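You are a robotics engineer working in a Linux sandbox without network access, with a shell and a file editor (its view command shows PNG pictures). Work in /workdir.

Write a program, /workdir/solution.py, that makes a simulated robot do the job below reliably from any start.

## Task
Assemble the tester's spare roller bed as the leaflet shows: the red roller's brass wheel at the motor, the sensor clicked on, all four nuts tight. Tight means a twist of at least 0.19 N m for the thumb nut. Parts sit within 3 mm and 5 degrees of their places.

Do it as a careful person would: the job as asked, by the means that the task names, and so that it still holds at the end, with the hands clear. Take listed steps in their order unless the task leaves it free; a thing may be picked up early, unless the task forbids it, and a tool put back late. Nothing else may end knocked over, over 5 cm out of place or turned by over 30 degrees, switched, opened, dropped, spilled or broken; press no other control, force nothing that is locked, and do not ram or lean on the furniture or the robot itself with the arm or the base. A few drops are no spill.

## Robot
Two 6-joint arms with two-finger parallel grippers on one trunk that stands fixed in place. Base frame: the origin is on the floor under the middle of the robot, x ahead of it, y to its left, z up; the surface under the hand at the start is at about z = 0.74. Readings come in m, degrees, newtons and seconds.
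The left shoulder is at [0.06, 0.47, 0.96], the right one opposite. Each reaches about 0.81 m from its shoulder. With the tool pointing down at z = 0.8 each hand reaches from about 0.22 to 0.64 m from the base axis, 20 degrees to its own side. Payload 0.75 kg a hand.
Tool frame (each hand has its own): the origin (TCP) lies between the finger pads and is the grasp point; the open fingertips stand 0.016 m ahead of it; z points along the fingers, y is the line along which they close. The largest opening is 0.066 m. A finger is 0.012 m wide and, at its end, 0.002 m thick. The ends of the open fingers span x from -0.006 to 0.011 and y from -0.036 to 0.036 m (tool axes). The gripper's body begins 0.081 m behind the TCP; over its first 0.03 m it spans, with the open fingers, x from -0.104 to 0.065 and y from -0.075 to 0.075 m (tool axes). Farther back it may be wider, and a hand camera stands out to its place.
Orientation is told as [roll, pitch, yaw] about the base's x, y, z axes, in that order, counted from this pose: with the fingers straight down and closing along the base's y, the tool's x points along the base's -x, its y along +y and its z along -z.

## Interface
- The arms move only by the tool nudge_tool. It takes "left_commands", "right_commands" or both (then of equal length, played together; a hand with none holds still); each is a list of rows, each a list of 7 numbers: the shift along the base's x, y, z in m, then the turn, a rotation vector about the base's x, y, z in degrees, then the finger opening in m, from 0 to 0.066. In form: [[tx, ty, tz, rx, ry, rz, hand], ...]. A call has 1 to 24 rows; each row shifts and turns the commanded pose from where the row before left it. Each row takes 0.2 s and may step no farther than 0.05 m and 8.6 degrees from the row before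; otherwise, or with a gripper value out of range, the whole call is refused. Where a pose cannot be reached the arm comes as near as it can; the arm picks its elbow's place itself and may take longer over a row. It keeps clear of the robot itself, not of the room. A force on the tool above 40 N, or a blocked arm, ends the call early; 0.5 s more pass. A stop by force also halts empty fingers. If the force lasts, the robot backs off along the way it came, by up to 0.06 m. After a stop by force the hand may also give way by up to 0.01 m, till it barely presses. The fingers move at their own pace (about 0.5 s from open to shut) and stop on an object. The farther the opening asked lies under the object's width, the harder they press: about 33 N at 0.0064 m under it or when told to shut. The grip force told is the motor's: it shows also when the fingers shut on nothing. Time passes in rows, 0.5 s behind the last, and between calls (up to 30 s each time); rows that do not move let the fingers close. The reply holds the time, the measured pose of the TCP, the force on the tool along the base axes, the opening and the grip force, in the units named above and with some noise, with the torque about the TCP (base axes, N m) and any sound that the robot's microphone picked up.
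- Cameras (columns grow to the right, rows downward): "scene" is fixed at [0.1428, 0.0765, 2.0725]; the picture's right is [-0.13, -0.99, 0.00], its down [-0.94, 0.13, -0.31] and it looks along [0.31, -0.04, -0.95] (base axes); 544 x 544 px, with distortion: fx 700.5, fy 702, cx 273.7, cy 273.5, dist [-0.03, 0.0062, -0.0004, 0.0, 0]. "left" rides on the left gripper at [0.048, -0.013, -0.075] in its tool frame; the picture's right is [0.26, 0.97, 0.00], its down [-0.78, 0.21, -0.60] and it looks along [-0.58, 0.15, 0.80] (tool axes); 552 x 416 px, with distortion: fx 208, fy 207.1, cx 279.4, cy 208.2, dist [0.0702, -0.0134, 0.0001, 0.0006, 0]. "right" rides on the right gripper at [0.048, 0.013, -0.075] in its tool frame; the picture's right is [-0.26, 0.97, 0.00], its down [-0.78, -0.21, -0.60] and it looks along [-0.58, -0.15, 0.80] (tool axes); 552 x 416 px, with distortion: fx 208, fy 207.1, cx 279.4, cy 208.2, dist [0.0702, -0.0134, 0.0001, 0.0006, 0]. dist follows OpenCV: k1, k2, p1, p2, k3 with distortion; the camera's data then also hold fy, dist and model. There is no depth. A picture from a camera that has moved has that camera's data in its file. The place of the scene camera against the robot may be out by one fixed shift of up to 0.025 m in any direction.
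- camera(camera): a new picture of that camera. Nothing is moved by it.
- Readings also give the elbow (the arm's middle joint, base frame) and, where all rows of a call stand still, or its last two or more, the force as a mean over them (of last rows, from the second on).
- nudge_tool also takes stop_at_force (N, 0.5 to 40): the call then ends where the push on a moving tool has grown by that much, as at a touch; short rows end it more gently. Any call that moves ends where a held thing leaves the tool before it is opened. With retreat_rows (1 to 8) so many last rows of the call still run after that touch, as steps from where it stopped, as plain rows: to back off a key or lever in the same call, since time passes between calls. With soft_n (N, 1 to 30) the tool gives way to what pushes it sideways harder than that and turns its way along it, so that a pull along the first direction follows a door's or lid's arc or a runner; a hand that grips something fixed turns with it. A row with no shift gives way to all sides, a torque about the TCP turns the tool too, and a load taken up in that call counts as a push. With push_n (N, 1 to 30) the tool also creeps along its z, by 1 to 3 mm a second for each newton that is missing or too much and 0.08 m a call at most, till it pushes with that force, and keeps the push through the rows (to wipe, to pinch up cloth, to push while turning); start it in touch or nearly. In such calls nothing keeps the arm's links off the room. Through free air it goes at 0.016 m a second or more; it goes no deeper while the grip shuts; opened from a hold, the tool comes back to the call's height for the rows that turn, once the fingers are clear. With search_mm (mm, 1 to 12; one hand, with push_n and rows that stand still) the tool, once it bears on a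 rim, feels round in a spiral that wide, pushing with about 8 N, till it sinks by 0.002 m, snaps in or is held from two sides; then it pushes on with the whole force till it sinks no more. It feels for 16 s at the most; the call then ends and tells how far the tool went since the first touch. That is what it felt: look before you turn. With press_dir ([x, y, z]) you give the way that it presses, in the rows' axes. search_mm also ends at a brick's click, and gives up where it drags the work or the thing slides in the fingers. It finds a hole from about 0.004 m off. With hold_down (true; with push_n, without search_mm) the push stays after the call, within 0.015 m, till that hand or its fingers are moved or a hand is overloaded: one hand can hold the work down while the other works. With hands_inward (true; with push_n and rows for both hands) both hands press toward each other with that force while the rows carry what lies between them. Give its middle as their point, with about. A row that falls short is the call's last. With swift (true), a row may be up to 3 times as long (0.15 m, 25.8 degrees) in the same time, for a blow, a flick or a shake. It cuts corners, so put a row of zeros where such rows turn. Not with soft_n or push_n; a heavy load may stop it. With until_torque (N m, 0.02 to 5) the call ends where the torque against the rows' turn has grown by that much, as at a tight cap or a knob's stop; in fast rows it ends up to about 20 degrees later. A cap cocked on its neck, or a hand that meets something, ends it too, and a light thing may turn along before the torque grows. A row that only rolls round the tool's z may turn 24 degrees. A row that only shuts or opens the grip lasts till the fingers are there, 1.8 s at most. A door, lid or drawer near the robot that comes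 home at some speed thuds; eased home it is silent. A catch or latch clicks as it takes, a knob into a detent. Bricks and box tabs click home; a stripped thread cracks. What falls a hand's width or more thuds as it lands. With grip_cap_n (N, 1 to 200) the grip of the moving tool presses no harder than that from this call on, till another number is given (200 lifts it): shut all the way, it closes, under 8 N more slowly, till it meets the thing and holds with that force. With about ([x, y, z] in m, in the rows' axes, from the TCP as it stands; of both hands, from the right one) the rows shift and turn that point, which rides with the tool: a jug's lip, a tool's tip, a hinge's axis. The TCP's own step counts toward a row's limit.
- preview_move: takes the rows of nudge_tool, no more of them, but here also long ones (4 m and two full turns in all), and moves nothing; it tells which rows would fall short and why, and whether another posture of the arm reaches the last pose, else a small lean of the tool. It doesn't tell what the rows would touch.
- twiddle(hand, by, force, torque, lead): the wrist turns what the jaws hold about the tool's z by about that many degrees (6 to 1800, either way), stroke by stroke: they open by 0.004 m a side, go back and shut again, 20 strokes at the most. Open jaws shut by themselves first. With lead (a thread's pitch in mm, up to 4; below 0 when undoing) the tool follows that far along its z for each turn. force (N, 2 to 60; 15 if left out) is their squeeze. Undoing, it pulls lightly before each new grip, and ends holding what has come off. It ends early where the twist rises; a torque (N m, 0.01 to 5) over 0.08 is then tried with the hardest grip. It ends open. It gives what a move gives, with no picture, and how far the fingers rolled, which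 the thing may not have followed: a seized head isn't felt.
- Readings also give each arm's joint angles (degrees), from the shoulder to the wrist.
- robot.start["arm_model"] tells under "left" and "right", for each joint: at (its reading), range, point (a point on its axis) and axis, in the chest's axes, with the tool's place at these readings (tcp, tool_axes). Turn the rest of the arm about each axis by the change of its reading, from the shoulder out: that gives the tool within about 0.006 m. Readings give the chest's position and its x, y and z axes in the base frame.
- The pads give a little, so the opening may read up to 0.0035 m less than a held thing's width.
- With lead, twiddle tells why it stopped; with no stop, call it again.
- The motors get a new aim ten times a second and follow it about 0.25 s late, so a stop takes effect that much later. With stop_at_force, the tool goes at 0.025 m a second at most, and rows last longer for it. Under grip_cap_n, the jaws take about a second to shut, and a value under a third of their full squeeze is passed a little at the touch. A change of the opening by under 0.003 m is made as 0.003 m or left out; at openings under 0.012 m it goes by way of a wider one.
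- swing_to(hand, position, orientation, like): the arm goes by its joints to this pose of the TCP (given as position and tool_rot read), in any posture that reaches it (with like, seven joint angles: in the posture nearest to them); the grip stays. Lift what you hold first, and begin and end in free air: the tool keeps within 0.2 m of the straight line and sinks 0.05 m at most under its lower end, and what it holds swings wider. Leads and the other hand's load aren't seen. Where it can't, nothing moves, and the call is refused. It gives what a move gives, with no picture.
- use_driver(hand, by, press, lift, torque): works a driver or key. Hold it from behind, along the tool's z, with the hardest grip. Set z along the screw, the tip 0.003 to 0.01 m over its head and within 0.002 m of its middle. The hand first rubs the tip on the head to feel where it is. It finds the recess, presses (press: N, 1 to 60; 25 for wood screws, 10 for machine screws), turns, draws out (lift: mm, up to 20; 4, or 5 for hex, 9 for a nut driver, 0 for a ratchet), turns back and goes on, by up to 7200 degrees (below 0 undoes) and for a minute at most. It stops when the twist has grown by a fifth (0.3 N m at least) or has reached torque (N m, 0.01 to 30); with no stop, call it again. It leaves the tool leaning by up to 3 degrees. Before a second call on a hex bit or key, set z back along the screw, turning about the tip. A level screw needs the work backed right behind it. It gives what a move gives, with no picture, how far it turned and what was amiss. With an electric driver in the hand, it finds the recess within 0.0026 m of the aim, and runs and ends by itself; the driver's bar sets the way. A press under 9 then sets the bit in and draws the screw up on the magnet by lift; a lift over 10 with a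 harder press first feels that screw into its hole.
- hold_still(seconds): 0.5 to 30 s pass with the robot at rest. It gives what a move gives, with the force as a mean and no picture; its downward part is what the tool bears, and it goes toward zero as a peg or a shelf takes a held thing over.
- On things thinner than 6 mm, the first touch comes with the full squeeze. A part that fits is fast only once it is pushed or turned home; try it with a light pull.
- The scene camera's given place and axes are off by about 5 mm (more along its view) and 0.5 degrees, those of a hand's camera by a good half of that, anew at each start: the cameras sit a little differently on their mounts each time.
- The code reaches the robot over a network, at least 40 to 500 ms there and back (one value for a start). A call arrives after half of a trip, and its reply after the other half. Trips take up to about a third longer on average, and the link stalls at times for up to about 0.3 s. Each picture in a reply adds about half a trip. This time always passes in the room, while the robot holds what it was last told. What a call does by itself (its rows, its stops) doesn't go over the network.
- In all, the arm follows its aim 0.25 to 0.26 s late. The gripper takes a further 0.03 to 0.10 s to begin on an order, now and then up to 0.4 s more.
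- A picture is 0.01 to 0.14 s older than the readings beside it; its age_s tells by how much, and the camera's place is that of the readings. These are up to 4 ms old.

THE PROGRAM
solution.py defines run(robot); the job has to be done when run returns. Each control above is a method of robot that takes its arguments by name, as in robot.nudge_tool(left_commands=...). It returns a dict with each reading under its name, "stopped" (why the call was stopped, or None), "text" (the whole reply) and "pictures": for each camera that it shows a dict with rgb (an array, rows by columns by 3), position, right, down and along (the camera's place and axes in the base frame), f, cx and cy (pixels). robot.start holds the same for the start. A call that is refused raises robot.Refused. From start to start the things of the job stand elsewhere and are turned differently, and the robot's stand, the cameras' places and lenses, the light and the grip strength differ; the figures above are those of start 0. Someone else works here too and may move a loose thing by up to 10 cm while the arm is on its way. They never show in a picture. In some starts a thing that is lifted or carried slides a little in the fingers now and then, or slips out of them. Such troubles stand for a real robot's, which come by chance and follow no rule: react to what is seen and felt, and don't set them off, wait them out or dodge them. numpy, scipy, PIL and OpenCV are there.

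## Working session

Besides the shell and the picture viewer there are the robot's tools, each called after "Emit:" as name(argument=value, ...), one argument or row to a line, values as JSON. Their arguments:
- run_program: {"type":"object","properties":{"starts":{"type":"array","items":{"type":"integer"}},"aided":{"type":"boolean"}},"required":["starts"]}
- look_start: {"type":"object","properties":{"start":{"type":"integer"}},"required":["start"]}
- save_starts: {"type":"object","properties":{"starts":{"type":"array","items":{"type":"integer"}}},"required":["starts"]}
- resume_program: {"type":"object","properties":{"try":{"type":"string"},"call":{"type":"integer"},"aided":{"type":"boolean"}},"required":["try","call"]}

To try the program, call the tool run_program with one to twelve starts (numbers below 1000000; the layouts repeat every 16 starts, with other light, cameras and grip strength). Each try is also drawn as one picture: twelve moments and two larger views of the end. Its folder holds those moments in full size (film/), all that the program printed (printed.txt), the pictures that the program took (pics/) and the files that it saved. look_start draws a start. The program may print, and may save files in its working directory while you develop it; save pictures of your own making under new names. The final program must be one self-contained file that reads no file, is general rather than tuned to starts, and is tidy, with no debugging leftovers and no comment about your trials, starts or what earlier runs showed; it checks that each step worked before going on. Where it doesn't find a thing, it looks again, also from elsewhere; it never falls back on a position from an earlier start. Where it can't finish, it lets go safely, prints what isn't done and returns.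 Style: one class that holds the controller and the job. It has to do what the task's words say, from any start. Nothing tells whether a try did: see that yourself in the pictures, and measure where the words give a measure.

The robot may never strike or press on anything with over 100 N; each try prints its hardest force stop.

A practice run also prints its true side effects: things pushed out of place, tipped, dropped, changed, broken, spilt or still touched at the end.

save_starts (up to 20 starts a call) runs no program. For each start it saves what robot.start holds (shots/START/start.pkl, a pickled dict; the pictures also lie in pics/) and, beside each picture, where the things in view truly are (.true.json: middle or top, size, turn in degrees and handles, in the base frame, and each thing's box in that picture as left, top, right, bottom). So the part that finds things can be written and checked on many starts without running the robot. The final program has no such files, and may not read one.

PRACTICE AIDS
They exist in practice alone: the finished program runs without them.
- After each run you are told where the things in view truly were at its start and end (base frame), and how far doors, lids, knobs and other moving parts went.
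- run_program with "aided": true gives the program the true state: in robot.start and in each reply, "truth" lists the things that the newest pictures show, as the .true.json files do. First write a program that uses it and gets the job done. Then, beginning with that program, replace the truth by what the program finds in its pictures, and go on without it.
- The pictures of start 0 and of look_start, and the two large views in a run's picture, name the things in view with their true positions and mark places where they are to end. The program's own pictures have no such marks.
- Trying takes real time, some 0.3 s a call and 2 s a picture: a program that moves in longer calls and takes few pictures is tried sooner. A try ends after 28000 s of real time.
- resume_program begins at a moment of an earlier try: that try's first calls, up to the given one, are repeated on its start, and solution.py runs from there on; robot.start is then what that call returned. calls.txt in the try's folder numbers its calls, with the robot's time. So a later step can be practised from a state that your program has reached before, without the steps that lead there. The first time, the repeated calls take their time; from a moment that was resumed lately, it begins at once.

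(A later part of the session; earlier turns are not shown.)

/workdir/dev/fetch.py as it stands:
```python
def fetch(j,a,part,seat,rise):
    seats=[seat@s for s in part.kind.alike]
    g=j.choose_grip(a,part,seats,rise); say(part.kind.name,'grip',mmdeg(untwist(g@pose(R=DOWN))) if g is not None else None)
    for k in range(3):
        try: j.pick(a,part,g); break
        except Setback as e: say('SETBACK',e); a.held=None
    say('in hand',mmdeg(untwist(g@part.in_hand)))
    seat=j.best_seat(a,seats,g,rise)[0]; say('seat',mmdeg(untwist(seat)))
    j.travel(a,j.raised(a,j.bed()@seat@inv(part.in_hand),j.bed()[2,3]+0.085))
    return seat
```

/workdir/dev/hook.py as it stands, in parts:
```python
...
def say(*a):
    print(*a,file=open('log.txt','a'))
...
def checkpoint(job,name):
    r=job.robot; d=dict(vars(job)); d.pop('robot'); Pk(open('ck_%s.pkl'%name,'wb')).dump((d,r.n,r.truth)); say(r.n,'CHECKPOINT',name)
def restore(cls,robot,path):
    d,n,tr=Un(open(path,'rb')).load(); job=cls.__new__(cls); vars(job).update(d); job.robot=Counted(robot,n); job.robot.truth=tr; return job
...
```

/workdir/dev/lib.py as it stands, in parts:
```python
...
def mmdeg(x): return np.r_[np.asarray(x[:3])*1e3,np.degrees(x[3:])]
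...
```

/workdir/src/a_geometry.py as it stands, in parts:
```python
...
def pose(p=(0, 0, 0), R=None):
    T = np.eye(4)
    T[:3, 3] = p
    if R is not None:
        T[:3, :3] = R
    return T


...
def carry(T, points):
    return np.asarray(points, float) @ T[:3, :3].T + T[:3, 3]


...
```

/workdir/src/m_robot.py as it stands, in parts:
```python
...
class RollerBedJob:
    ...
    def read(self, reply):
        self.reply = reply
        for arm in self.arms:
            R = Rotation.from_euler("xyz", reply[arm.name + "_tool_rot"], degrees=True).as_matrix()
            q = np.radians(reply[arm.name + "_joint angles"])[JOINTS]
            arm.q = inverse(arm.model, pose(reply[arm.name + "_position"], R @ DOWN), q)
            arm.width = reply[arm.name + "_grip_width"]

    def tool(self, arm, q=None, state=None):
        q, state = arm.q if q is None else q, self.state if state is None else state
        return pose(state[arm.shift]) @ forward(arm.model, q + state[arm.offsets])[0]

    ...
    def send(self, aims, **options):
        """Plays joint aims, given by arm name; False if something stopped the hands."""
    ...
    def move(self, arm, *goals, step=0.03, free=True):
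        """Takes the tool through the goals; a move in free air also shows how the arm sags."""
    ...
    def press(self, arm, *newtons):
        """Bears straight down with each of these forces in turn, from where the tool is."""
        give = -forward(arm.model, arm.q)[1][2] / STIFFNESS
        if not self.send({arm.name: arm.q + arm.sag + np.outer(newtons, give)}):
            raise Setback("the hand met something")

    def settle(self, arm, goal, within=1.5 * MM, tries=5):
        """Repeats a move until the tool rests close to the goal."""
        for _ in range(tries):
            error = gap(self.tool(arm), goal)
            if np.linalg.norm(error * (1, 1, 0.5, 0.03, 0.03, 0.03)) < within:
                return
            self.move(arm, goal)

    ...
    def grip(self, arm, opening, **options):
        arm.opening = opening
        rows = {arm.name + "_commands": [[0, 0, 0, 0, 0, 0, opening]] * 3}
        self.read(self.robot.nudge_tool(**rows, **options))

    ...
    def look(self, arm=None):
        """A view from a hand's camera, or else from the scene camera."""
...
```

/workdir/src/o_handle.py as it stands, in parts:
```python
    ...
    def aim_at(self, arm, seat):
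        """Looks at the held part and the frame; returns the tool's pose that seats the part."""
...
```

```bash
cd /workdir; cat > dev/nuton.py <<'E'
def nut_on(j,a,stud):
    part=min([p for p in j.parts if p.kind is NUT],key=lambda p:p.T[0,3])
    part.seat=fetch(j,a,part,pose(stud+(0,0,.015)),0.03)
    j.settle(a,pose(UP*.008)@j.aim_at(a,part.seat),within=3*MM)
    goal=j.aim_at(a,part.seat)
    j.settle(a,pose(UP*.004)@goal,within=.8*MM)
    say('over',mmdeg(gap(goal,j.tool(a))))
    j.move(a,pose(UP*-.004)@goal,step=.003,free=False)
    say('down',mmdeg(gap(goal,j.tool(a))),j.reply['right_force'])
    return part,goal
def roll(j,a,to,step=8,**o):
    n=max(2,int(abs(to-np.degrees(a.aim[5]))/step)+1)
    aims=np.tile(a.aim,(n+2,1)); aims[:,5]=np.r_[np.linspace(a.aim[5],np.radians(to),n+1)[1:],[np.radians(to)]*2]
    return j.send({a.name:aims},**o)
def st(j,a,goal,tag):
    j.look(a); o=[o for o in j.robot.truth if o['name']=='thumb nut' and o['centre'][2]>.77]
    say(tag,'t%.0f'%j.reply['time'],mmdeg(gap(goal,j.tool(a)))[:3],'q6 %.1f lag %.2f'%(np.degrees(a.q[5]),np.degrees(a.aim[5]-a.q[5])),'w',a.width,j.reply[a.name+'_grasp_force'],j.reply[a.name+'_force'],j.reply[a.name+'_ft_torque'],[(x['centre'],x['yaw'],x['tilt']) for x in o])
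E
cat > solution.py <<'E'
exec(open('/workdir/dev/hook.py').read())
exec(open('/workdir/dev/fetch.py').read())
exec(open('/workdir/dev/nuton.py').read())
def run(robot):
    global JOB
    JOB=j=restore(RollerBedJob,robot,'/workdir/runs/023_start2/ck_bars.pkl')
    a=j.right
    part,goal=nut_on(j,a,STUDS[2]); st(j,a,goal,'on')
    say([l for l in j.reply['text'].splitlines() if 'allow' in l])
    roll(j,a,150); st(j,a,goal,'first')
    for k in range(9):
        j.grip(a,0.034); st(j,a,goal,'open')
        roll(j,a,-150); st(j,a,goal,'back')
        j.grip(a,0,grip_cap_n=8); j.grip(a,0)
        ok=roll(j,a,150,until_torque=0.15); st(j,a,goal,'stroke')
        if not ok: break
    checkpoint(j,'snug')
E
```

```text
(no output)
```

Emit:
resume_program(
  try="023_start2",
  call=198,
  aided=true,
)

```text
start 2: the program ran to its end; ended at 664 s after 91 calls; force stops 0; side effects: bed nut is still touched; picture: runs/026_start2/film.png
truly, at the start (base frame, m): roller bed frame middle [0.43, 0.048, 0.77], turned -103.0 degrees; drive roller middle [0.549, 0.302, 0.759], turned -82.0 degrees; idle roller middle [0.528, 0.396, 0.759], turned -82.0 degrees; idle roller middle [0.535, 0.349, 0.759], turned -82.0 degrees; idle roller middle [0.548, 0.254, 0.759], turned -82.0 degrees; clamp bar middle [0.53, -0.235, 0.758], turned -90.0 degrees; clamp bar middle [0.58, -0.235, 0.758], turned -90.0 degrees; speed sensor middle [0.455, -0.335, 0.756], turned -90.0 degrees; thumb nut middle [0.465, -0.133, 0.751], turned 90.0 degrees; thumb nut middle [0.443, -0.185, 0.751], turned 90.0 degrees; thumb nut middle [0.467, -0.268, 0.751], turned 48.0 degrees; thumb nut middle [0.303, -0.337, 0.747], turned -54.0 degrees; clamp tray middle [0.51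, -0.235, 0.746], turned -90.0 degrees; roller tray middle [0.538, 0.324, 0.748], turned -82.0 degrees
truly, at the end (base frame, m): roller bed frame middle [0.335, 0.028, 0.77], turned -83.0 degrees; drive roller middle [0.317, 0.093, 0.772], turned -83.0 degrees; idle roller middle [0.312, 0.058, 0.772], turned -83.0 degrees; idle roller middle [0.322, -0.007, 0.772], turned -83.0 degrees; idle roller middle [0.326, -0.041, 0.778], turned -84.0 degrees; clamp bar middle [0.376, 0.034, 0.794], turned -83.0 degrees; clamp bar middle [0.257, 0.017, 0.786], turned -83.0 degrees; speed sensor middle [0.317, 0.026, 0.765], turned -83.0 degrees; thumb nut middle [0.465, -0.133, 0.751], turned 90.0 degrees; thumb nut middle [0.443, -0.185, 0.751], turned 90.0 degrees; thumb nut middle [0.467, -0.268, 0.751], turned 48.0 degrees; clamp tray middle [0.51, -0.235, 0.746], turned -90.0 degrees; playmat middle [0.486, 0.562, 0.76], its own corners [[0.415, 0.656, 0.745], [0.433, 0.478, 0.746], [0.558, 0.467, 0.778], [0.546, 0.656, 0.745]], 29% lying open; mat tray middle [0.485, 0.565, 0.757], turned -90.0 degrees; roller tray middle [0.538, 0.325, 0.748], turned -82.0 degrees; red plug middle [0.295, 0.782, 0.746], turned 0.0 degrees
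```

```bash
cd /workdir; R=$(ls -d runs/* | tail -1); echo $R; grep -v "fit" $R/log.txt
```

```text
runs/026_start2
thumb nut grip [ 0.  0.  5.  0.  0. 75.]
width 0.0238 0.02519999999999997
in hand [ 0.23  0.56  0.73 -0.16 -0.12 -0.44]
seat [ 98. -61.  62.   0.   0.  75.]
over [-0.33 -0.02  2.55 -0.06 -0.01 -0.26]
down [-0.61 -0.89  0.    0.32 -0.13  0.07] [-1.3, -2.2, 0.3]
on t463 [ 0.3   0.07 -0.  ] q6 -6.8 lag 0.32 w 0.0233 32.9 [-1.3, -2.2, 0.3] [-0.08, 0.07, -0.02] [([0.268, -0.079, 0.807], -4.0, 0)]
["right joints allow a turn about the tool's z of: [180.0, -160.0]"]
first t469 [-1.16  1.46 -0.37] q6 150.3 lag -0.31 w 0.023 33.1 [-2.8, -5.4, -1.9] [0.26, -0.14, 0.0] [([0.268, -0.079, 0.806], -158.0, 0)]
open t471 [-1.14  1.55 -0.36] q6 150.2 lag -0.22 w 0.0341 0.0 [-0.8, -2.5, 1.2] [-0.08, -0.04, 0.02] [([0.268, -0.079, 0.806], -158.0, 0)]
back t482 [1.09 0.83 1.14] q6 -149.9 lag -0.13 w 0.0341 0.0 [-3.6, -5.3, 0.5] [0.14, -0.08, -0.05] [([0.268, -0.079, 0.806], -158.0, 0)]
stroke t497 [-1.29  0.64 -1.36] q6 149.9 lag 0.15 w 0.0242 5.5 [-1.4, -1.1, -0.1] [0.19, -0.12, 0.05] [([0.268, -0.079, 0.805], -106.0, 0)]
open t499 [-1.37  0.53 -1.32] q6 150.0 lag -0.05 w 0.0343 0.0 [-1.8, -2.0, -1.5] [0.23, -0.16, 0.09] [([0.268, -0.079, 0.805], -106.0, 0)]
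back t510 [ 0.66  0.57 -1.  ] q6 -150.1 lag 0.09 w 0.0343 0.1 [-0.3, -0.4, 0.7] [0.05, -0.11, 0.0] [([0.268, -0.079, 0.805], -106.0, 0)]
stroke t525 [-1.17 -0.15 -1.72] q6 149.8 lag 0.16 w 0.0254 7.5 [-2.6, -3.8, 0.0] [0.23, -0.13, 0.0] [([0.268, -0.079, 0.804], -40.0, 0)]
open t527 [-1.02  0.04 -1.73] q6 150.2 lag -0.21 w 0.0343 0.2 [0.6, 1.7, -0.9] [-0.17, 0.12, -0.01] [([0.268, -0.079, 0.804], -40.0, 0)]
back t538 [0.9  1.73 0.12] q6 -149.8 lag -0.19 w 0.0343 0.2 [1.4, 3.2, -0.2] [-0.19, 0.15, -0.05] [([0.268, -0.079, 0.804], -40.0, 0)]
stroke t553 [-1.2   1.34 -1.28] q6 149.9 lag 0.07 w 0.0235 8.4 [-1.2, -1.9, -0.6] [-0.11, 0.02, 0.05] [([0.268, -0.079, 0.803], 25.0, 0)]
open t556 [-1.08  1.42 -1.39] q6 150.1 lag -0.09 w 0.0336 0.0 [-1.6, -2.1, -1.0] [0.07, -0.14, 0.03] [([0.268, -0.079, 0.803], 25.0, 0)]
back t566 [0.01 1.48 0.16] q6 -149.9 lag -0.08 w 0.0336 0.2 [-3.9, -6.9, -0.4] [0.26, -0.09, -0.08] [([0.268, -0.079, 0.803], 25.0, 0)]
stroke t580 [-1.36  0.88 -1.8 ] q6 150.3 lag -0.28 w 0.0242 5.7 [1.0, 2.5, -0.6] [-0.16, 0.2, -0.02] [([0.268, -0.079, 0.802], 74.0, 0)]
open t582 [-1.34  0.8  -1.65] q6 150.2 lag -0.20 w 0.0343 0.0 [-1.5, -2.8, -0.7] [0.18, -0.18, 0.04] [([0.268, -0.079, 0.802], 74.0, 0)]
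back t593 [ 1.15  1.5  -0.37] q6 -150.2 lag 0.16 w 0.0343 0.0 [0.7, -0.8, 0.4] [-0.07, -0.06, 0.02] [([0.268, -0.079, 0.802], 74.0, 0)]
stroke t607 [-1.15 -0.49 -2.2 ] q6 150.3 lag -0.26 w 0.0238 7.9 [-2.7, -3.8, -0.6] [0.28, -0.01, -0.02] [([0.268, -0.079, 0.801], 159.0, 0)]
open t610 [-0.88 -0.15 -2.1 ] q6 150.3 lag -0.28 w 0.0336 0.0 [0.0, 0.8, -0.8] [-0.21, 0.11, 0.02] [([0.268, -0.079, 0.801], 159.0, 0)]
back t620 [ 0.2   0.89 -0.94] q6 -150.1 lag 0.09 w 0.0336 0.0 [-1.5, -4.3, -0.1] [0.17, -0.16, 0.05] [([0.268, -0.079, 0.801], 159.0, 0)]
stroke t634 [-1.2   0.55 -1.74] q6 150.0 lag -0.03 w 0.0252 8.9 [0.8, 0.3, -0.4] [0.04, 0.09, 0.02] [([0.268, -0.079, 0.8], -142.0, 0)]
open t636 [-1.12  0.24 -1.5 ] q6 150.2 lag -0.21 w 0.0343 0.1 [-0.7, -1.3, -0.8] [0.15, -0.2, 0.06] [([0.268, -0.079, 0.8], -142.0, 0)]
back t647 [ 0.94  1.41 -0.6 ] q6 -150.0 lag -0.00 w 0.0343 0.1 [2.1, 3.6, 0.8] [-0.19, 0.21, -0.05] [([0.268, -0.079, 0.8], -142.0, 0)]
288 STOPPED stopped in row 12 (right hand): the held thing left the tool; the commanded pose is now the measured one
stroke t663 [-9.82 12.96  2.39] q6 127.9 lag 0.07 w 0.0067 0.0 [-1.0, -0.3, 0.0] [0.11, -0.06, 0.01] [([0.268, -0.079, 0.799], 38.0, 0)]
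289 CHECKPOINT snug
```

```bash
cd /workdir; cat > solution.py <<'E'
exec(open('/workdir/dev/hook.py').read())
exec(open('/workdir/dev/fetch.py').read())
exec(open('/workdir/dev/nuton.py').read())
def run(robot):
    global JOB
    JOB=j=restore(RollerBedJob,robot,'/workdir/runs/023_start2/ck_bars.pkl')
    a=j.right
    part,goal=nut_on(j,a,STUDS[2]); st(j,a,goal,'on')
    roll(j,a,150); st(j,a,goal,'first')
    done=157
    for k in range(7):
        j.grip(a,0.034)
        roll(j,a,-150)
        g=j.tool(a); g[:3,3]=goal[:3,3]-UP*(done+150)/360*1.25e-3
        j.settle(a,g,within=1.2*MM)
        j.grip(a,0); j.press(a,0); st(j,a,goal,'gripped')
        if k==6: break
        ok=roll(j,a,150,until_torque=0.15); st(j,a,goal,'stroke'); done+=300
    checkpoint(j,'snug')
    high=0
    for k in range(120):
        lag=np.degrees(a.aim[5]-a.q[5])
        roll(j,a,np.degrees(a.aim[5])+(4 if lag<.5 else 1)); 
        if abs(np.degrees(a.aim[5]-a.q[5]))>.45 or k%10==0: st(j,a,goal,'step'); high+=1
        if high>32 or j.reply['stopped']: break
E
```

```text
(no output)
```

Emit:
resume_program(
  try="023_start2",
  call=198,
  aided=true,
)

```text
start 2: the program ran to its end; ended at 773 s after 173 calls; force stops 0; side effects: bed nut is still touched; picture: runs/027_start2/film.png
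truly, at the start (base frame, m): roller bed frame middle [0.43, 0.048, 0.77], turned -103.0 degrees; drive roller middle [0.549, 0.302, 0.759], turned -82.0 degrees; idle roller middle [0.528, 0.396, 0.759], turned -82.0 degrees; idle roller middle [0.535, 0.349, 0.759], turned -82.0 degrees; idle roller middle [0.548, 0.254, 0.759], turned -82.0 degrees; clamp bar middle [0.53, -0.235, 0.758], turned -90.0 degrees; clamp bar middle [0.58, -0.235, 0.758], turned -90.0 degrees; speed sensor middle [0.455, -0.335, 0.756], turned -90.0 degrees; thumb nut middle [0.465, -0.133, 0.751], turned 90.0 degrees; thumb nut middle [0.443, -0.185, 0.751], turned 90.0 degrees; thumb nut middle [0.467, -0.268, 0.751], turned 48.0 degrees; thumb nut middle [0.303, -0.337, 0.747], turned -54.0 degrees; clamp tray middle [0.51, -0.235, 0.746], turned -90.0 degrees; roller tray middle [0.538, 0.324, 0.748], turned -82.0 degrees
truly, at the end (base frame, m): roller bed frame middle [0.335, 0.028, 0.77], turned -83.0 degrees; drive roller middle [0.317, 0.093, 0.772], turned -83.0 degrees; idle roller middle [0.312, 0.058, 0.772], turned -83.0 degrees; idle roller middle [0.322, -0.007, 0.772], turned -83.0 degrees; idle roller middle [0.326, -0.041, 0.778], turned -84.0 degrees; clamp bar middle [0.376, 0.034, 0.794], turned -83.0 degrees; clamp bar middle [0.256, 0.017, 0.787], turned -83.0 degrees; speed sensor middle [0.317, 0.026, 0.765], turned -83.0 degrees; thumb nut middle [0.465, -0.133, 0.751], turned 90.0 degrees; thumb nut middle [0.443, -0.185, 0.751], turned 90.0 degrees; thumb nut middle [0.467, -0.268, 0.751], turned 48.0 degrees; thumb nut middle [0.268, -0.079, 0.8], turned 88.0 degrees; clamp tray middle [0.51, -0.235, 0.746], turned -90.0 degrees; playmat middle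 [0.486, 0.562, 0.76], its own corners [[0.415, 0.656, 0.745], [0.433, 0.478, 0.746], [0.558, 0.467, 0.778], [0.546, 0.656, 0.745]], 29% lying open; mat tray middle [0.485, 0.565, 0.757], turned -90.0 degrees; roller tray middle [0.538, 0.325, 0.748], turned -82.0 degrees
```

```bash
cd /workdir; R=$(ls -d runs/* | tail -1); echo $R; grep -v "fit" $R/log.txt | sed 's/0.268, -0.079, //'
```

```text
runs/027_start2
thumb nut grip [ 0.  0.  5.  0.  0. 75.]
width 0.023 0.02519999999999997
in hand [ 0.13  0.29  1.22 -0.23  0.08 -0.33]
seat [ 98. -61.  62.   0.   0.  75.]
over [-0.61 -0.55  2.98  0.09  0.04 -0.13]
down [-0.05  0.48  0.34  0.33 -0.14  0.09] [-1.7, -3.5, 2.3]
on t463 [0.84 0.96 0.48] q6 -6.3 lag 0.63 w 0.023 32.5 [-1.7, -3.5, 2.3] [0.18, -0.2, 0.01] [([0.807], -2.0, 1)]
first t469 [-1.54  0.28 -0.5 ] q6 150.1 lag -0.11 w 0.023 32.8 [-2.9, -5.8, 0.2] [0.19, 0.07, 0.04] [([0.806], -156.0, 0)]
gripped t487 [-0.2   1.91  0.69] q6 -149.9 lag 0.18 w 0.0245 32.8 [-0.8, -1.8, -0.1] [0.07, 0.01, -0.01] [([0.806], -156.0, 0)]
stroke t500 [-1.83  2.58 -0.25] q6 149.9 lag 0.13 w 0.023 33.5 [-1.9, -2.9, -1.6] [0.34, 0.08, 0.05] [([0.805], -108.0, 0)]
gripped t516 [-0.41  1.7  -2.31] q6 -150.3 lag 0.37 w 0.0247 32.8 [-0.9, -0.5, -0.8] [-0.02, 0.04, 0.02] [([0.805], -107.0, 0)]
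stroke t529 [-1.38  1.13 -2.86] q6 149.8 lag 0.21 w 0.0247 32.6 [1.1, 3.3, 0.2] [-0.12, 0.41, 0.0] [([0.804], -48.0, 0)]
gripped t548 [ 0.81  2.31 -2.82] q6 -149.4 lag 0.23 w 0.0235 32.7 [-1.7, -3.1, -0.3] [0.19, -0.13, -0.01] [([0.804], -43.0, 0)]
stroke t561 [-1.58  2.3  -3.62] q6 150.1 lag -0.09 w 0.023 32.8 [-4.1, -5.1, -3.6] [0.34, 0.04, -0.01] [([0.803], 25.0, 0)]
gripped t579 [-0.4   1.7  -3.87] q6 -149.1 lag 0.28 w 0.0247 32.9 [0.8, 0.5, 0.0] [-0.06, 0.02, 0.02] [([0.803], 25.0, 0)]
stroke t593 [-1.85  2.61 -4.76] q6 150.1 lag -0.11 w 0.023 33.5 [0.4, 0.3, -0.7] [-0.05, 0.07, 0.01] [([0.802], 72.0, 0)]
gripped t610 [-0.6   1.68 -5.39] q6 -149.8 lag 0.27 w 0.0247 33.3 [-2.0, -4.7, -0.5] [0.25, -0.17, 0.01] [([0.802], 72.0, 0)]
stroke t620 [-1.48  1.07 -5.89] q6 150.2 lag -0.21 w 0.0247 33.4 [-0.3, -1.9, -1.4] [0.39, 0.0, 0.02] [([0.801], 131.0, 0)]
gripped t637 [-1.18  1.14 -6.34] q6 -149.7 lag 0.30 w 0.0242 32.8 [1.5, 2.7, 0.9] [-0.24, 0.17, -0.01] [([0.801], 133.0, 0)]
stroke t652 [-1.58  0.1  -6.66] q6 150.0 lag -0.04 w 0.023 32.7 [1.6, 0.4, 0.1] [-0.03, 0.04, 0.1] [([0.8], -155.0, 0)]
gripped t669 [ 0.17  1.89 -6.09] q6 -149.7 lag 0.24 w 0.0245 33.3 [-0.4, -0.7, -3.7] [0.3, -0.2, 0.0] [([0.8], -155.0, 0)]
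289 CHECKPOINT snug
step t671 [ 0.24  1.86 -6.08] q6 -145.5 lag 0.04 w 0.0245 32.9 [1.2, 2.2, -0.1] [-0.05, 0.2, 0.02] [([0.8], -159.0, 0)]
step t675 [ 0.73  2.07 -6.3 ] q6 -138.2 lag 0.79 w 0.0242 33.1 [0.1, -0.5, 0.7] [0.08, -0.15, 0.13] [([0.8], -169.0, 0)]
step t684 [ 1.26  1.64 -6.21] q6 -120.9 lag 0.43 w 0.0242 33.2 [-0.1, -0.1, -0.9] [-0.02, 0.07, -0.01] [([0.8], 173.0, 0)]
step t690 [ 1.43  1.51 -6.21] q6 -109.4 lag 1.01 w 0.0242 32.7 [2.6, 4.4, 4.3] [-0.53, 0.12, 0.12] [([0.8], 161.0, 0)]
step t692 [ 1.36  1.06 -6.2 ] q6 -108.2 lag 0.75 w 0.024 33.0 [1.6, 0.1, 0.3] [-0.11, 0.17, -0.01] [([0.8], 160.0, 0)]
step t698 [ 1.46  0.93 -6.21] q6 -99.5 lag 1.12 w 0.024 32.8 [2.6, 2.0, 2.3] [-0.32, 0.04, 0.15] [([0.8], 151.0, 0)]
step t702 [ 1.46  0.81 -6.45] q6 -94.0 lag 0.56 w 0.024 33.2 [0.6, 0.7, 0.7] [-0.16, 0.22, 0.02] [([0.8], 145.0, 0)]
step t706 [ 1.59  0.58 -6.55] q6 -89.2 lag 0.80 w 0.024 32.9 [-0.4, -1.2, 0.0] [0.03, -0.02, 0.04] [([0.8], 140.0, 0)]
step t708 [ 1.59  0.51 -6.17] q6 -88.0 lag 0.60 w 0.024 32.8 [1.6, -0.1, 0.4] [-0.15, 0.21, 0.02] [([0.8], 139.0, 0)]
step t710 [ 1.6   0.73 -6.19] q6 -86.8 lag 0.40 w 0.024 32.7 [0.8, 0.0, 0.6] [-0.2, 0.17, 0.02] [([0.8], 137.0, 0)]
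step t713 [ 1.5   0.47 -6.24] q6 -83.6 lag 1.22 w 0.024 32.8 [2.0, 2.7, 0.5] [-0.3, 0.07, 0.13] [([0.8], 134.0, 0)]
step t717 [ 1.48  0.39 -6.41] q6 -78.6 lag 1.16 w 0.024 32.8 [2.7, 2.5, 0.9] [-0.33, 0.06, 0.14] [([0.8], 129.0, 0)]
step t719 [ 1.58  0.3  -6.43] q6 -77.1 lag 0.70 w 0.024 32.9 [0.4, -1.4, 0.1] [0.02, 0.13, 0.01] [([0.8], 127.0, 0)]
step t721 [ 1.71  0.11 -6.21] q6 -76.7 lag 1.23 w 0.024 33.3 [1.5, 0.3, -0.8] [-0.22, -0.05, 0.12] [([0.8], 126.0, 0)]
step t724 [ 1.69  0.26 -6.53] q6 -75.2 lag 0.79 w 0.024 33.3 [-1.9, -6.1, -0.6] [0.15, 0.03, 0.01] [([0.8], 125.0, 0)]
step t726 [ 1.81 -0.06 -6.45] q6 -74.7 lag 1.23 w 0.024 33.0 [0.6, -0.6, 0.2] [-0.16, -0.08, 0.1] [([0.8], 124.0, 0)]
step t730 [ 1.51 -0.03 -6.48] q6 -69.1 lag 0.66 w 0.024 33.1 [-2.3, -4.5, 0.3] [0.21, -0.02, -0.03] [([0.8], 118.0, 0)]
step t732 [ 1.59 -0.14 -6.3 ] q6 -68.6 lag 1.20 w 0.0238 33.3 [0.0, -2.2, 0.9] [-0.19, -0.03, 0.11] [([0.8], 118.0, 0)]
step t735 [ 1.51  0.04 -6.53] q6 -67.2 lag 0.79 w 0.0238 33.0 [-2.7, -5.2, -0.1] [0.16, 0.13, -0.02] [([0.8], 116.0, 0)]
step t737 [ 1.39 -0.2  -6.34] q6 -66.8 lag 1.41 w 0.0238 33.4 [-0.2, -1.3, 1.8] [-0.23, 0.0, 0.11] [([0.8], 116.0, 0)]
step t739 [ 1.62 -0.27 -6.54] q6 -65.4 lag 0.93 w 0.0238 33.6 [-1.4, -3.3, 0.1] [0.15, 0.06, -0.02] [([0.8], 114.0, 0)]
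step t742 [ 1.45 -0.27 -6.55] q6 -64.2 lag 0.78 w 0.0238 32.9 [-0.9, -3.9, -0.1] [0.15, 0.12, 0.01] [([0.8], 113.0, 0)]
step t746 [ 1.52 -0.35 -6.62] q6 -59.6 lag 1.14 w 0.0238 32.9 [-0.9, -2.6, 2.3] [-0.13, -0.09, 0.11] [([0.8], 108.0, 0)]
step t748 [ 1.33 -0.33 -6.47] q6 -58.4 lag 0.93 w 0.0238 33.1 [-0.9, -2.5, 1.4] [-0.13, -0.12, 0.11] [([0.8], 107.0, 0)]
step t750 [ 1.51 -0.31 -6.32] q6 -57.2 lag 0.79 w 0.0238 32.8 [-1.7, -5.2, 1.2] [0.19, 0.08, 0.01] [([0.8], 105.0, 0)]
step t754 [ 1.26 -0.66 -6.56] q6 -52.5 lag 1.05 w 0.0238 33.4 [0.9, -1.4, -0.6] [-0.13, -0.11, 0.08] [([0.8], 100.0, 0)]
step t756 [ 1.32 -0.61 -6.61] q6 -51.2 lag 0.73 w 0.0238 33.1 [-1.5, -3.3, 0.9] [0.17, -0.07, 0.0] [([0.8], 99.0, 0)]
step t759 [ 1.29 -0.6  -6.61] q6 -50.7 lag 1.23 w 0.0235 33.4 [-1.4, -4.4, 0.5] [0.1, -0.25, 0.1] [([0.8], 98.0, 0)]
step t761 [ 1.08 -0.59 -6.46] q6 -49.4 lag 0.94 w 0.0235 33.3 [-3.3, -6.0, -0.3] [0.23, 0.03, 0.01] [([0.8], 97.0, 0)]
step t763 [ 1.32 -0.58 -6.6 ] q6 -48.9 lag 1.44 w 0.0235 33.0 [-2.5, -6.4, -0.9] [0.07, -0.22, 0.08] [([0.8], 96.0, 0)]
step t766 [ 1.35 -0.83 -6.48] q6 -47.1 lag 0.63 w 0.0235 32.6 [0.2, -0.3, 3.3] [-0.26, 0.42, -0.03] [([0.8], 94.0, 0)]
step t768 [ 1.3  -0.61 -6.61] q6 -46.7 lag 1.32 w 0.0235 33.1 [-1.7, -5.7, 0.6] [0.03, -0.16, 0.13] [([0.8], 93.0, 0)]
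step t772 [ 1.28 -0.84 -6.56] q6 -41.8 lag 1.41 w 0.0235 33.0 [-1.5, -5.0, 0.0] [0.0, -0.2, 0.14] [([0.8], 88.0, 0)]
```

```bash
cd /workdir; python3 - <<'E'
s=open('solution.py').read()
s=s[:s.index("    high=0")].replace("st(j,a,goal,'gripped')","").replace("st(j,a,goal,'stroke');","")+'''    st(j,a,goal,'snug')
    roll(j,a,150,step=4,until_torque=0.2); st(j,a,goal,'hit')
    for lead in (0,1,2,2,2,3,3,3,4,4,4,5,5,6,6,8,8,10,10,0):
        a.aim=a.aim.copy()
        roll(j,a,np.degrees(a.q[5])+lead,step=2); 
        j.read(j.robot.hold_still(seconds=1)); st(j,a,goal,'lead%d'%lead); 
        if j.reply['stopped']: break
    say(j.reply['text'])
'''
open('solution.py','w').write(s)
E
```

```text
(no output)
```

Emit:
resume_program(
  try="023_start2",
  call=198,
  aided=true,
)

```text
start 2: the program ran to its end; ended at 767 s after 144 calls; force stops 0; side effects: bed nut is still touched; picture: runs/028_start2/film.png
truly, at the start (base frame, m): roller bed frame middle [0.43, 0.048, 0.77], turned -103.0 degrees; drive roller middle [0.549, 0.302, 0.759], turned -82.0 degrees; idle roller middle [0.528, 0.396, 0.759], turned -82.0 degrees; idle roller middle [0.535, 0.349, 0.759], turned -82.0 degrees; idle roller middle [0.548, 0.254, 0.759], turned -82.0 degrees; clamp bar middle [0.53, -0.235, 0.758], turned -90.0 degrees; clamp bar middle [0.58, -0.235, 0.758], turned -90.0 degrees; speed sensor middle [0.455, -0.335, 0.756], turned -90.0 degrees; thumb nut middle [0.465, -0.133, 0.751], turned 90.0 degrees; thumb nut middle [0.443, -0.185, 0.751], turned 90.0 degrees; thumb nut middle [0.467, -0.268, 0.751], turned 48.0 degrees; thumb nut middle [0.303, -0.337, 0.747], turned -54.0 degrees; clamp tray middle [0.51, -0.235, 0.746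], turned -90.0 degrees; roller tray middle [0.538, 0.324, 0.748], turned -82.0 degrees
truly, at the end (base frame, m): roller bed frame middle [0.335, 0.028, 0.77], turned -83.0 degrees; drive roller middle [0.317, 0.092, 0.772], turned -83.0 degrees; idle roller middle [0.312, 0.058, 0.772], turned -83.0 degrees; idle roller middle [0.322, -0.008, 0.772], turned -83.0 degrees; idle roller middle [0.326, -0.041, 0.772], turned -83.0 degrees; clamp bar middle [0.377, 0.033, 0.786], turned -83.0 degrees; clamp bar middle [0.257, 0.017, 0.786], turned -83.0 degrees; speed sensor middle [0.317, 0.025, 0.765], turned -83.0 degrees; thumb nut middle [0.465, -0.133, 0.751], turned 90.0 degrees; thumb nut middle [0.443, -0.185, 0.751], turned 90.0 degrees; thumb nut middle [0.467, -0.268, 0.751], turned 48.0 degrees; thumb nut middle [0.268, -0.079, 0.799], turned 28.0 degrees; clamp tray middle [0.51, -0.235, 0.746], turned -90.0 degrees; playmat middle [0.486, 0.562, 0.76], its own corners [[0.415, 0.656, 0.745], [0.433, 0.478, 0.746], [0.558, 0.467, 0.778], [0.546, 0.656, 0.745]], 29% lying open; mat tray middle [0.485, 0.565, 0.757], turned -90.0 degrees; roller tray middle [0.538, 0.325, 0.748], turned -82.0 degrees
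```

```bash
cd /workdir; R=$(ls -d runs/* | tail -1); echo $R; grep -v "fit\|^left" $R/log.txt | sed 's/0.268, -0.079, //'
```

```text
runs/028_start2
thumb nut grip [ 0.  0.  5.  0.  0. 75.]
width 0.023 0.02519999999999997
in hand [ 0.4   1.1   2.04 -0.01  0.1  -0.24]
seat [ 98. -61.  62.   0.   0.  75.]
over [ 0.15 -0.29  2.99 -0.15  0.05 -0.04]
down [ 0.01 -0.46  0.27  0.01 -0.11 -0.13] [1.4, 2.7, 6.7]
on t461 [ 0.83 -0.05  0.18] q6 -6.0 lag 0.43 w 0.023 33.0 [1.4, 2.7, 6.7] [-0.28, 0.21, 0.0] [([0.807], -2.0, 0)]
first t467 [-0.73  2.32 -0.01] q6 150.2 lag -0.20 w 0.023 33.4 [-1.8, -1.9, 0.4] [0.06, -0.04, 0.09] [([0.806], -157.0, 0)]
277 CHECKPOINT snug
snug t660 [-0.29  2.05 -6.04] q6 -148.2 lag -0.84 w 0.0247 33.1 [-0.8, -1.3, 0.2] [-0.04, 0.02, -0.01] [([0.8], -112.0, 0)]
281 STOPPED stopped in row 13 (right hand): the torque grew by the amount asked; the commanded pose is now the measured one
hit t680 [-1.13  0.68 -6.82] q6 88.8 lag 0.16 w 0.0233 32.8 [-0.1, 1.1, 0.4] [-0.11, -0.07, 0.0] [([0.799], 44.0, 0)]
lead0 t684 [-1.41  1.04 -6.73] q6 88.6 lag 0.18 w 0.023 32.7 [0.0, -0.4, -0.2] [0.0, -0.16, 0.0] [([0.799], 44.0, 0)]
lead1 t688 [-1.49  0.96 -6.73] q6 88.6 lag 1.06 w 0.023 33.0 [0.3, 0.7, 0.4] [0.1, -0.12, 0.09] [([0.799], 44.0, 0)]
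lead2 t693 [-1.26  0.9  -6.66] q6 88.9 lag 1.61 w 0.023 33.0 [1.2, 0.5, 0.5] [-0.02, 0.01, 0.18] [([0.799], 43.0, 0)]
lead2 t697 [-1.3   1.   -6.65] q6 89.4 lag 1.51 w 0.023 32.9 [0.3, 0.1, 0.1] [-0.01, 0.05, 0.17] [([0.799], 43.0, 0)]
lead2 t701 [-1.24  0.94 -6.85] q6 89.8 lag 1.60 w 0.023 33.0 [0.4, 1.6, -0.1] [-0.02, 0.03, 0.17] [([0.799], 42.0, 0)]
lead3 t705 [-1.27  1.04 -6.75] q6 91.0 lag 1.81 w 0.023 33.1 [0.9, 0.1, 0.5] [-0.19, 0.19, 0.25] [([0.799], 42.0, 0)]
lead3 t709 [-1.2   1.13 -6.88] q6 92.0 lag 2.02 w 0.0233 32.9 [-1.1, -1.3, 1.3] [0.01, 0.11, 0.25] [([0.799], 41.0, 0)]
lead3 t714 [-1.44  1.14 -6.56] q6 93.2 lag 1.82 w 0.0233 33.6 [1.2, 1.5, 1.9] [-0.14, 0.16, 0.21] [([0.799], 40.0, 0)]
lead4 t718 [-1.95  1.31 -6.94] q6 95.2 lag 1.95 w 0.0233 33.5 [1.1, 1.5, 1.5] [-0.17, 0.18, 0.27] [([0.799], 39.0, 0)]
lead4 t722 [-1.94  1.22 -6.94] q6 97.2 lag 2.04 w 0.0233 32.8 [-0.8, -3.7, 2.1] [0.04, 0.04, 0.32] [([0.799], 38.0, 0)]
lead4 t726 [-1.99  1.6  -6.77] q6 99.4 lag 1.80 w 0.0235 32.9 [1.3, 2.5, 1.9] [-0.21, 0.17, 0.28] [([0.799], 37.0, 0)]
lead5 t730 [-2.35  1.86 -6.8 ] q6 102.8 lag 1.60 w 0.0235 33.0 [1.8, 4.2, 0.6] [-0.25, 0.24, 0.23] [([0.799], 36.0, 0)]
lead5 t734 [-2.81  2.37 -7.04] q6 106.4 lag 1.41 w 0.0238 32.9 [1.0, 1.1, -0.1] [-0.17, 0.22, 0.23] [([0.799], 36.0, 0)]
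lead6 t739 [-3.31  3.1  -6.94] q6 110.6 lag 1.77 w 0.024 33.2 [-0.6, -0.3, -0.6] [0.21, -0.06, 0.29] [([0.799], 35.0, 0)]
lead6 t743 [-3.51  3.66 -6.97] q6 114.5 lag 2.07 w 0.0235 32.8 [0.5, -0.4, 0.5] [0.06, -0.02, 0.41] [([0.799], 34.0, 0)]
lead8 t748 [-3.47  4.46 -6.8 ] q6 119.6 lag 2.95 w 0.0235 33.5 [1.0, 2.2, 0.3] [-0.02, 0.08, 0.5] [([0.799], 32.0, 0)]
lead8 t752 [-3.28  6.43 -6.97] q6 126.9 lag 0.64 w 0.0226 33.4 [-0.7, 2.2, 0.0] [0.25, -0.06, 0.2] [([0.799], 31.0, 0)]
lead10 t757 [-3.15  8.38 -6.79] q6 135.4 lag 1.52 w 0.0221 33.2 [4.1, 9.6, -1.1] [0.13, 0.13, 0.27] [([0.799], 31.0, 0)]
lead10 t762 [-2.39  9.88 -6.72] q6 143.1 lag 2.30 w 0.0218 33.3 [3.5, 6.9, -5.0] [0.33, 0.03, 0.43] [([0.799], 28.0, 0)]
lead0 t766 [-2.29  9.55 -6.56] q6 143.4 lag -0.30 w 0.0218 32.7 [6.1, 15.9, -1.0] [-0.1, 0.24, 0.15] [([0.799], 28.0, 0)]
time: 765.8
right_position: [0.2629, -0.0673, 0.8119]
right_tool_rot: [1.8, 2.1, -79.9]
right_force: [6.1, 15.9, -1.0]
right_mean force: [6.29, 15.33, -1.04]
right_ft_torque: [-0.1, 0.24, 0.15]
right_grip_width: 0.0218
right_grasp_force: 32.7
right_joint angles: [63.3, 29.8, 0.0, 96.9, -0.2, 50.5, 143.4]
right_elbow: [0.1498, -0.291, 1.1909]
chest position: [0.0002, 0.0003, 0.96]
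chest axes: [[1.0, 0.0, -0.0002], [0.0, 1.0, -0.0003], [0.0002, 0.0003, 1.0]]
```

```bash
cd /workdir; cat > solution.py <<'E'
exec(open('/workdir/dev/hook.py').read())
exec(open('/workdir/dev/fetch.py').read())
exec(open('/workdir/dev/nuton.py').read())
def run(robot):
    global JOB
    JOB=j=restore(RollerBedJob,robot,'/workdir/runs/023_start2/ck_bars.pkl')
    a=j.right
    part,goal=nut_on(j,a,STUDS[2]); st(j,a,goal,'on')
    for ang in (0,10,20,40,60,90,130):
        if ang: roll(j,a,np.degrees(a.aim[5])+ang); st(j,a,goal,'turned%d'%ang)
        here=j.tool(a)
        j.move(a,pose(UP*.005)@here,step=.003,free=False); st(j,a,goal,' pull')
        if gap(here,j.tool(a))[2]<.002: say('HELD'); j.move(a,here,free=False); continue
        goal=j.aim_at(a,part.seat); goal[:3,:3]=here[:3,:3]; goal[:3,3]+=carry(j.bed()@part.seat,(0,0,0))*0
        j.settle(a,pose(UP*.004)@goal,within=.8*MM)
        j.move(a,pose(UP*-.004)@goal,step=.003,free=False); st(j,a,goal,' on')
E
```

```text
(no output)
```

Emit:
resume_program(
  try="023_start2",
  call=198,
  aided=true,
)

```text
start 2: the program ran to its end; ended at 529 s after 57 calls; force stops 0; side effects: bed nut is still touched; picture: runs/029_start2/film.png
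truly, at the start (base frame, m): roller bed frame middle [0.43, 0.048, 0.77], turned -103.0 degrees; drive roller middle [0.549, 0.302, 0.759], turned -82.0 degrees; idle roller middle [0.528, 0.396, 0.759], turned -82.0 degrees; idle roller middle [0.535, 0.349, 0.759], turned -82.0 degrees; idle roller middle [0.548, 0.254, 0.759], turned -82.0 degrees; clamp bar middle [0.53, -0.235, 0.758], turned -90.0 degrees; clamp bar middle [0.58, -0.235, 0.758], turned -90.0 degrees; speed sensor middle [0.455, -0.335, 0.756], turned -90.0 degrees; thumb nut middle [0.465, -0.133, 0.751], turned 90.0 degrees; thumb nut middle [0.443, -0.185, 0.751], turned 90.0 degrees; thumb nut middle [0.467, -0.268, 0.751], turned 48.0 degrees; thumb nut middle [0.303, -0.337, 0.747], turned -54.0 degrees; clamp tray middle [0.51, -0.235, 0.746], turned -90.0 degrees; roller tray middle [0.538, 0.324, 0.748], turned -82.0 degrees
truly, at the end (base frame, m): roller bed frame middle [0.335, 0.028, 0.77], turned -83.0 degrees; drive roller middle [0.317, 0.093, 0.772], turned -83.0 degrees; idle roller middle [0.312, 0.058, 0.772], turned -83.0 degrees; idle roller middle [0.322, -0.007, 0.772], turned -83.0 degrees; idle roller middle [0.326, -0.041, 0.778], turned -84.0 degrees; clamp bar middle [0.376, 0.033, 0.794], turned -83.0 degrees; clamp bar middle [0.255, 0.017, 0.786], turned -83.0 degrees; speed sensor middle [0.317, 0.026, 0.765], turned -83.0 degrees; thumb nut middle [0.465, -0.133, 0.751], turned 90.0 degrees; thumb nut middle [0.443, -0.185, 0.751], turned 90.0 degrees; thumb nut middle [0.467, -0.268, 0.751], turned 48.0 degrees; thumb nut middle [0.268, -0.079, 0.806], turned -53.0 degrees; clamp tray middle [0.51, -0.235, 0.746], turned -90.0 degrees; playmat middle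 [0.486, 0.562, 0.76], its own corners [[0.415, 0.656, 0.745], [0.433, 0.478, 0.746], [0.558, 0.467, 0.778], [0.546, 0.656, 0.745]], 29% lying open; mat tray middle [0.485, 0.565, 0.757], turned -90.0 degrees; roller tray middle [0.538, 0.325, 0.748], turned -82.0 degrees
```

```bash
cd /workdir; R=$(ls -d runs/* | tail -1); echo $R; grep -v "fit\|^left" $R/log.txt
```

```text
runs/029_start2
thumb nut grip [ 0.  0.  5.  0.  0. 75.]
width 0.023 0.02519999999999997
in hand [ 0.48  1.86  0.37 -0.04 -0.3  -0.33]
seat [ 98. -61.  62.   0.   0.  75.]
over [-0.76 -0.87  2.48 -0.27  0.11 -0.21]
down [ 0.93  2.19  0.76  0.72 -0.38 -0.17] [2.2, 3.8, 2.6]
on t461 [1.84 2.78 0.72] q6 -6.7 lag 0.52 w 0.023 32.9 [2.2, 3.8, 2.6] [-0.22, 0.21, -0.04] [([0.27, -0.076, 0.807], -1.0, 3)]
 pull t463 [3.47 5.22 7.59] q6 -6.8 lag 0.61 w 0.023 33.5 [2.4, 5.9, -3.4] [0.01, 0.04, -0.02] [([0.271, -0.073, 0.814], -1.0, 2)]
 on t472 [ 0.26 -0.19  0.28] q6 -6.5 lag 0.45 w 0.023 32.0 [-7.1, -12.5, 4.8] [0.13, -0.07, 0.01] [([0.268, -0.079, 0.807], -1.0, 0)]
turned10 t475 [-0.41 -0.22  0.3 ] q6 3.0 lag 0.92 w 0.023 32.8 [-3.6, -4.3, 4.5] [0.02, -0.08, -0.01] [([0.268, -0.079, 0.807], -10.0, 0)]
 pull t477 [-0.64 -0.43  0.48] q6 3.1 lag 0.49 w 0.023 32.6 [5.1, 7.7, -11.3] [-0.06, 0.21, -0.07] [([0.268, -0.079, 0.807], -10.0, 0)]
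HELD
turned20 t482 [-1.21  0.13  0.23] q6 22.5 lag 1.07 w 0.023 33.0 [-1.4, -2.8, -6.0] [-0.02, -0.12, 0.07] [([0.268, -0.079, 0.807], -30.0, 0)]
 pull t484 [-1.36  0.15  0.53] q6 22.9 lag 0.28 w 0.023 33.1 [1.9, 3.7, -10.7] [-0.12, 0.2, -0.06] [([0.268, -0.079, 0.807], -30.0, 0)]
HELD
turned40 t489 [-2.59  1.52  0.32] q6 62.9 lag 0.28 w 0.023 33.0 [-1.5, 0.4, -4.8] [0.12, 0.03, -0.01] [([0.268, -0.079, 0.807], -69.0, 0)]
 pull t491 [-2.72  1.34  0.82] q6 63.4 lag 0.09 w 0.023 32.9 [1.2, 5.3, -9.5] [-0.17, 0.23, -0.05] [([0.268, -0.079, 0.807], -69.0, 0)]
HELD
turned60 t496 [-2.19  3.84  0.77] q6 123.2 lag 0.21 w 0.023 32.8 [2.8, 2.3, -5.9] [-0.25, 0.29, 0.01] [([0.268, -0.079, 0.806], -129.0, 0)]
 pull t499 [-2.23  3.6   1.22] q6 123.7 lag 0.10 w 0.023 33.3 [3.7, 5.9, -13.5] [0.03, 0.17, 0.01] [([0.268, -0.079, 0.806], -129.0, 0)]
HELD
245 TEXT right hand out of reach, approached as far as the arm can: row 8 (row 8: joint 6 at its end (1 is at the shoulder); short by 0.002 m and 8.0 degrees)
turned90 t504 [-0.18  4.63  1.34] q6 175.1 lag 38.72 w 0.023 33.1 [-0.7, -2.0, -4.6] [0.02, -0.13, 0.1] [([0.268, -0.079, 0.806], 179.0, 0)]
 pull t507 [-1.33  3.9   3.18] q6 137.9 lag 37.81 w 0.023 33.3 [2.1, 5.4, -6.1] [-0.25, 0.33, -0.08] [([0.268, -0.079, 0.806], -144.0, 0)]
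HELD
250 TEXT right hand out of reach, approached as far as the arm can: row 6 (row 6: joint 6 at its end (1 is at the shoulder); short by 0.001 m and 7.0 degrees)
turned130 t513 [0.01 4.32 3.07] q6 175.2 lag 130.54 w 0.023 33.3 [-0.7, -0.1, 1.5] [-0.27, 0.04, 0.04] [([0.268, -0.079, 0.806], 178.0, 0)]
 pull t519 [-1.55  1.14  4.24] q6 47.4 lag 128.35 w 0.023 33.0 [-4.1, -7.8, -8.3] [0.12, 0.15, -0.1] [([0.268, -0.079, 0.807], -54.0, 0)]
HELD
```

Emit:
save_starts(
  starts=[16,17,18,19,20,21,22,23,24,25,26,27,28,29,30,31,32,33,34,35],
)

```text
shots/16: start.pkl, pics/000_scene.true.json, pics/000_right.true.json, pics/000_left.true.json
shots/17: start.pkl, pics/000_scene.true.json, pics/000_right.true.json, pics/000_left.true.json
shots/18: start.pkl, pics/000_scene.true.json, pics/000_right.true.json, pics/000_left.true.json
shots/19: start.pkl, pics/000_scene.true.json, pics/000_right.true.json, pics/000_left.true.json
shots/20: start.pkl, pics/000_scene.true.json, pics/000_right.true.json, pics/000_left.true.json
shots/21: start.pkl, pics/000_scene.true.json, pics/000_right.true.json, pics/000_left.true.json
shots/22: start.pkl, pics/000_scene.true.json, pics/000_right.true.json, pics/000_left.true.json
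shots/23: start.pkl, pics/000_scene.true.json, pics/000_right.true.json, pics/000_left.true.json
shots/24: start.pkl, pics/000_scene.true.json, pics/000_right.true.json, pics/000_left.true.json
shots/25: start.pkl, pics/000_scene.true.json, pics/000_right.true.json, pics/000_left.true.json
shots/26: start.pkl, pics/000_scene.true.json, pics/000_right.true.json, pics/000_left.true.json
shots/27: start.pkl, pics/000_scene.true.json, pics/000_right.true.json, pics/000_left.true.json
shots/28: start.pkl, pics/000_scene.true.json, pics/000_right.true.json, pics/000_left.true.json
shots/29: start.pkl, pics/000_scene.true.json, pics/000_right.true.json, pics/000_left.true.json
shots/30: start.pkl, pics/000_scene.true.json, pics/000_right.true.json, pics/000_left.true.json
shots/31: start.pkl, pics/000_scene.true.json, pics/000_right.true.json, pics/000_left.true.json
shots/32: start.pkl, pics/000_scene.true.json, pics/000_right.true.json, pics/000_left.true.json
shots/33: start.pkl, pics/000_scene.true.json, pics/000_right.true.json, pics/000_left.true.json
shots/34: start.pkl, pics/000_scene.true.json, pics/000_right.true.json, pics/000_left.true.json
shots/35: start.pkl, pics/000_scene.true.json, pics/000_right.true.json, pics/000_left.true.json
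```

Emit:
save_starts(
  starts=[36,37,38,39,40,41,42,43,44,45,46,47,48,49,50,51,52,53,54,55],
)

```text
shots/36: start.pkl, pics/000_scene.true.json, pics/000_right.true.json, pics/000_left.true.json
shots/37: start.pkl, pics/000_scene.true.json, pics/000_right.true.json, pics/000_left.true.json
shots/38: start.pkl, pics/000_scene.true.json, pics/000_right.true.json, pics/000_left.true.json
shots/39: start.pkl, pics/000_scene.true.json, pics/000_right.true.json, pics/000_left.true.json
shots/40: start.pkl, pics/000_scene.true.json, pics/000_right.true.json, pics/000_left.true.json
shots/41: start.pkl, pics/000_scene.true.json, pics/000_right.true.json, pics/000_left.true.json
shots/42: start.pkl, pics/000_scene.true.json, pics/000_right.true.json, pics/000_left.true.json
shots/43: start.pkl, pics/000_scene.true.json, pics/000_right.true.json, pics/000_left.true.json
shots/44: start.pkl, pics/000_scene.true.json, pics/000_right.true.json, pics/000_left.true.json
shots/45: start.pkl, pics/000_scene.true.json, pics/000_right.true.json, pics/000_left.true.json
shots/46: start.pkl, pics/000_scene.true.json, pics/000_right.true.json, pics/000_left.true.json
shots/47: start.pkl, pics/000_scene.true.json, pics/000_right.true.json, pics/000_left.true.json
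shots/48: start.pkl, pics/000_scene.true.json, pics/000_right.true.json, pics/000_left.true.json
shots/49: start.pkl, pics/000_scene.true.json, pics/000_right.true.json, pics/000_left.true.json
shots/50: start.pkl, pics/000_scene.true.json, pics/000_right.true.json, pics/000_left.true.json
shots/51: start.pkl, pics/000_scene.true.json, pics/000_right.true.json, pics/000_left.true.json
shots/52: start.pkl, pics/000_scene.true.json, pics/000_right.true.json, pics/000_left.true.json
shots/53: start.pkl, pics/000_scene.true.json, pics/000_right.true.json, pics/000_left.true.json
shots/54: start.pkl, pics/000_scene.true.json, pics/000_right.true.json, pics/000_left.true.json
shots/55: start.pkl, pics/000_scene.true.json, pics/000_right.true.json, pics/000_left.true.json
```

```bash
cd /workdir; ls runs | tr '\n' ' '; ls runs/005_start*/pics | head -30; cat dev/t15.py
```

```text
002_start1 003_start0 004_start0 005_start14 005_start2 005_start5 006_start11 006_start2 006_start5 007_start2 007_start7 008_start2 009_start2 010_start12 010_start2 010_start7 011_start0 012_start0 012_start4 013_start0 013_start4 014_start4 014_start7 015_start4 015_start7 016_start0 017_start0 018_start2 019_start2 020_start2 021_start2 022_start2 023_start2 024_start2 025_start2 026_start2 027_start2 028_start2 029_start2 runs/005_start14/pics:
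000_left.json
000_left.png
000_right.json
000_right.png
000_scene.json
000_scene.png
004_scene.json
004_scene.png
007_left.json
007_left.png
010_left.json
010_left.png
012_left.json
012_left.png
014_left.json
014_left.png
016_left.json
016_left.png
019_left.json
019_left.png
021_left.json
021_left.png
023_left.json
023_left.png
025_left.json
025_left.png
028_left.json
028_left.png
030_left.json
import pickle,json
exec(''.join(open('/workdir/src/'+f).read() for f in('a_geometry.py','b_models.py','c_vision.py')))
from PIL import Image
ims=[]
for st in (0,1,3,6,7,9,10,11,13):
    s=pickle.load(open(f'shots/{st}/start.pkl','rb')); v=make_view(s['pictures']['scene'])
    x,y=np.meshgrid(0.8-np.arange(350)*0.002,0.62-np.arange(620)*0.002,indexing='ij')
    uv=project(v,carry(inv(v.T),np.stack([x,y,x*0+0.75],-1))); im=sample(v.rgb,uv)*is_free(v,uv)[...,None]; im[(np.abs(x-0.2)<0.001)|(np.abs(x-0.7)<0.001)]=(255,0,0); ims.append(im.astype(np.uint8))
Image.fromarray(np.vstack([np.hstack(ims[i:i+3]) for i in range(0,9,3)])).save('pics/a.png')
```

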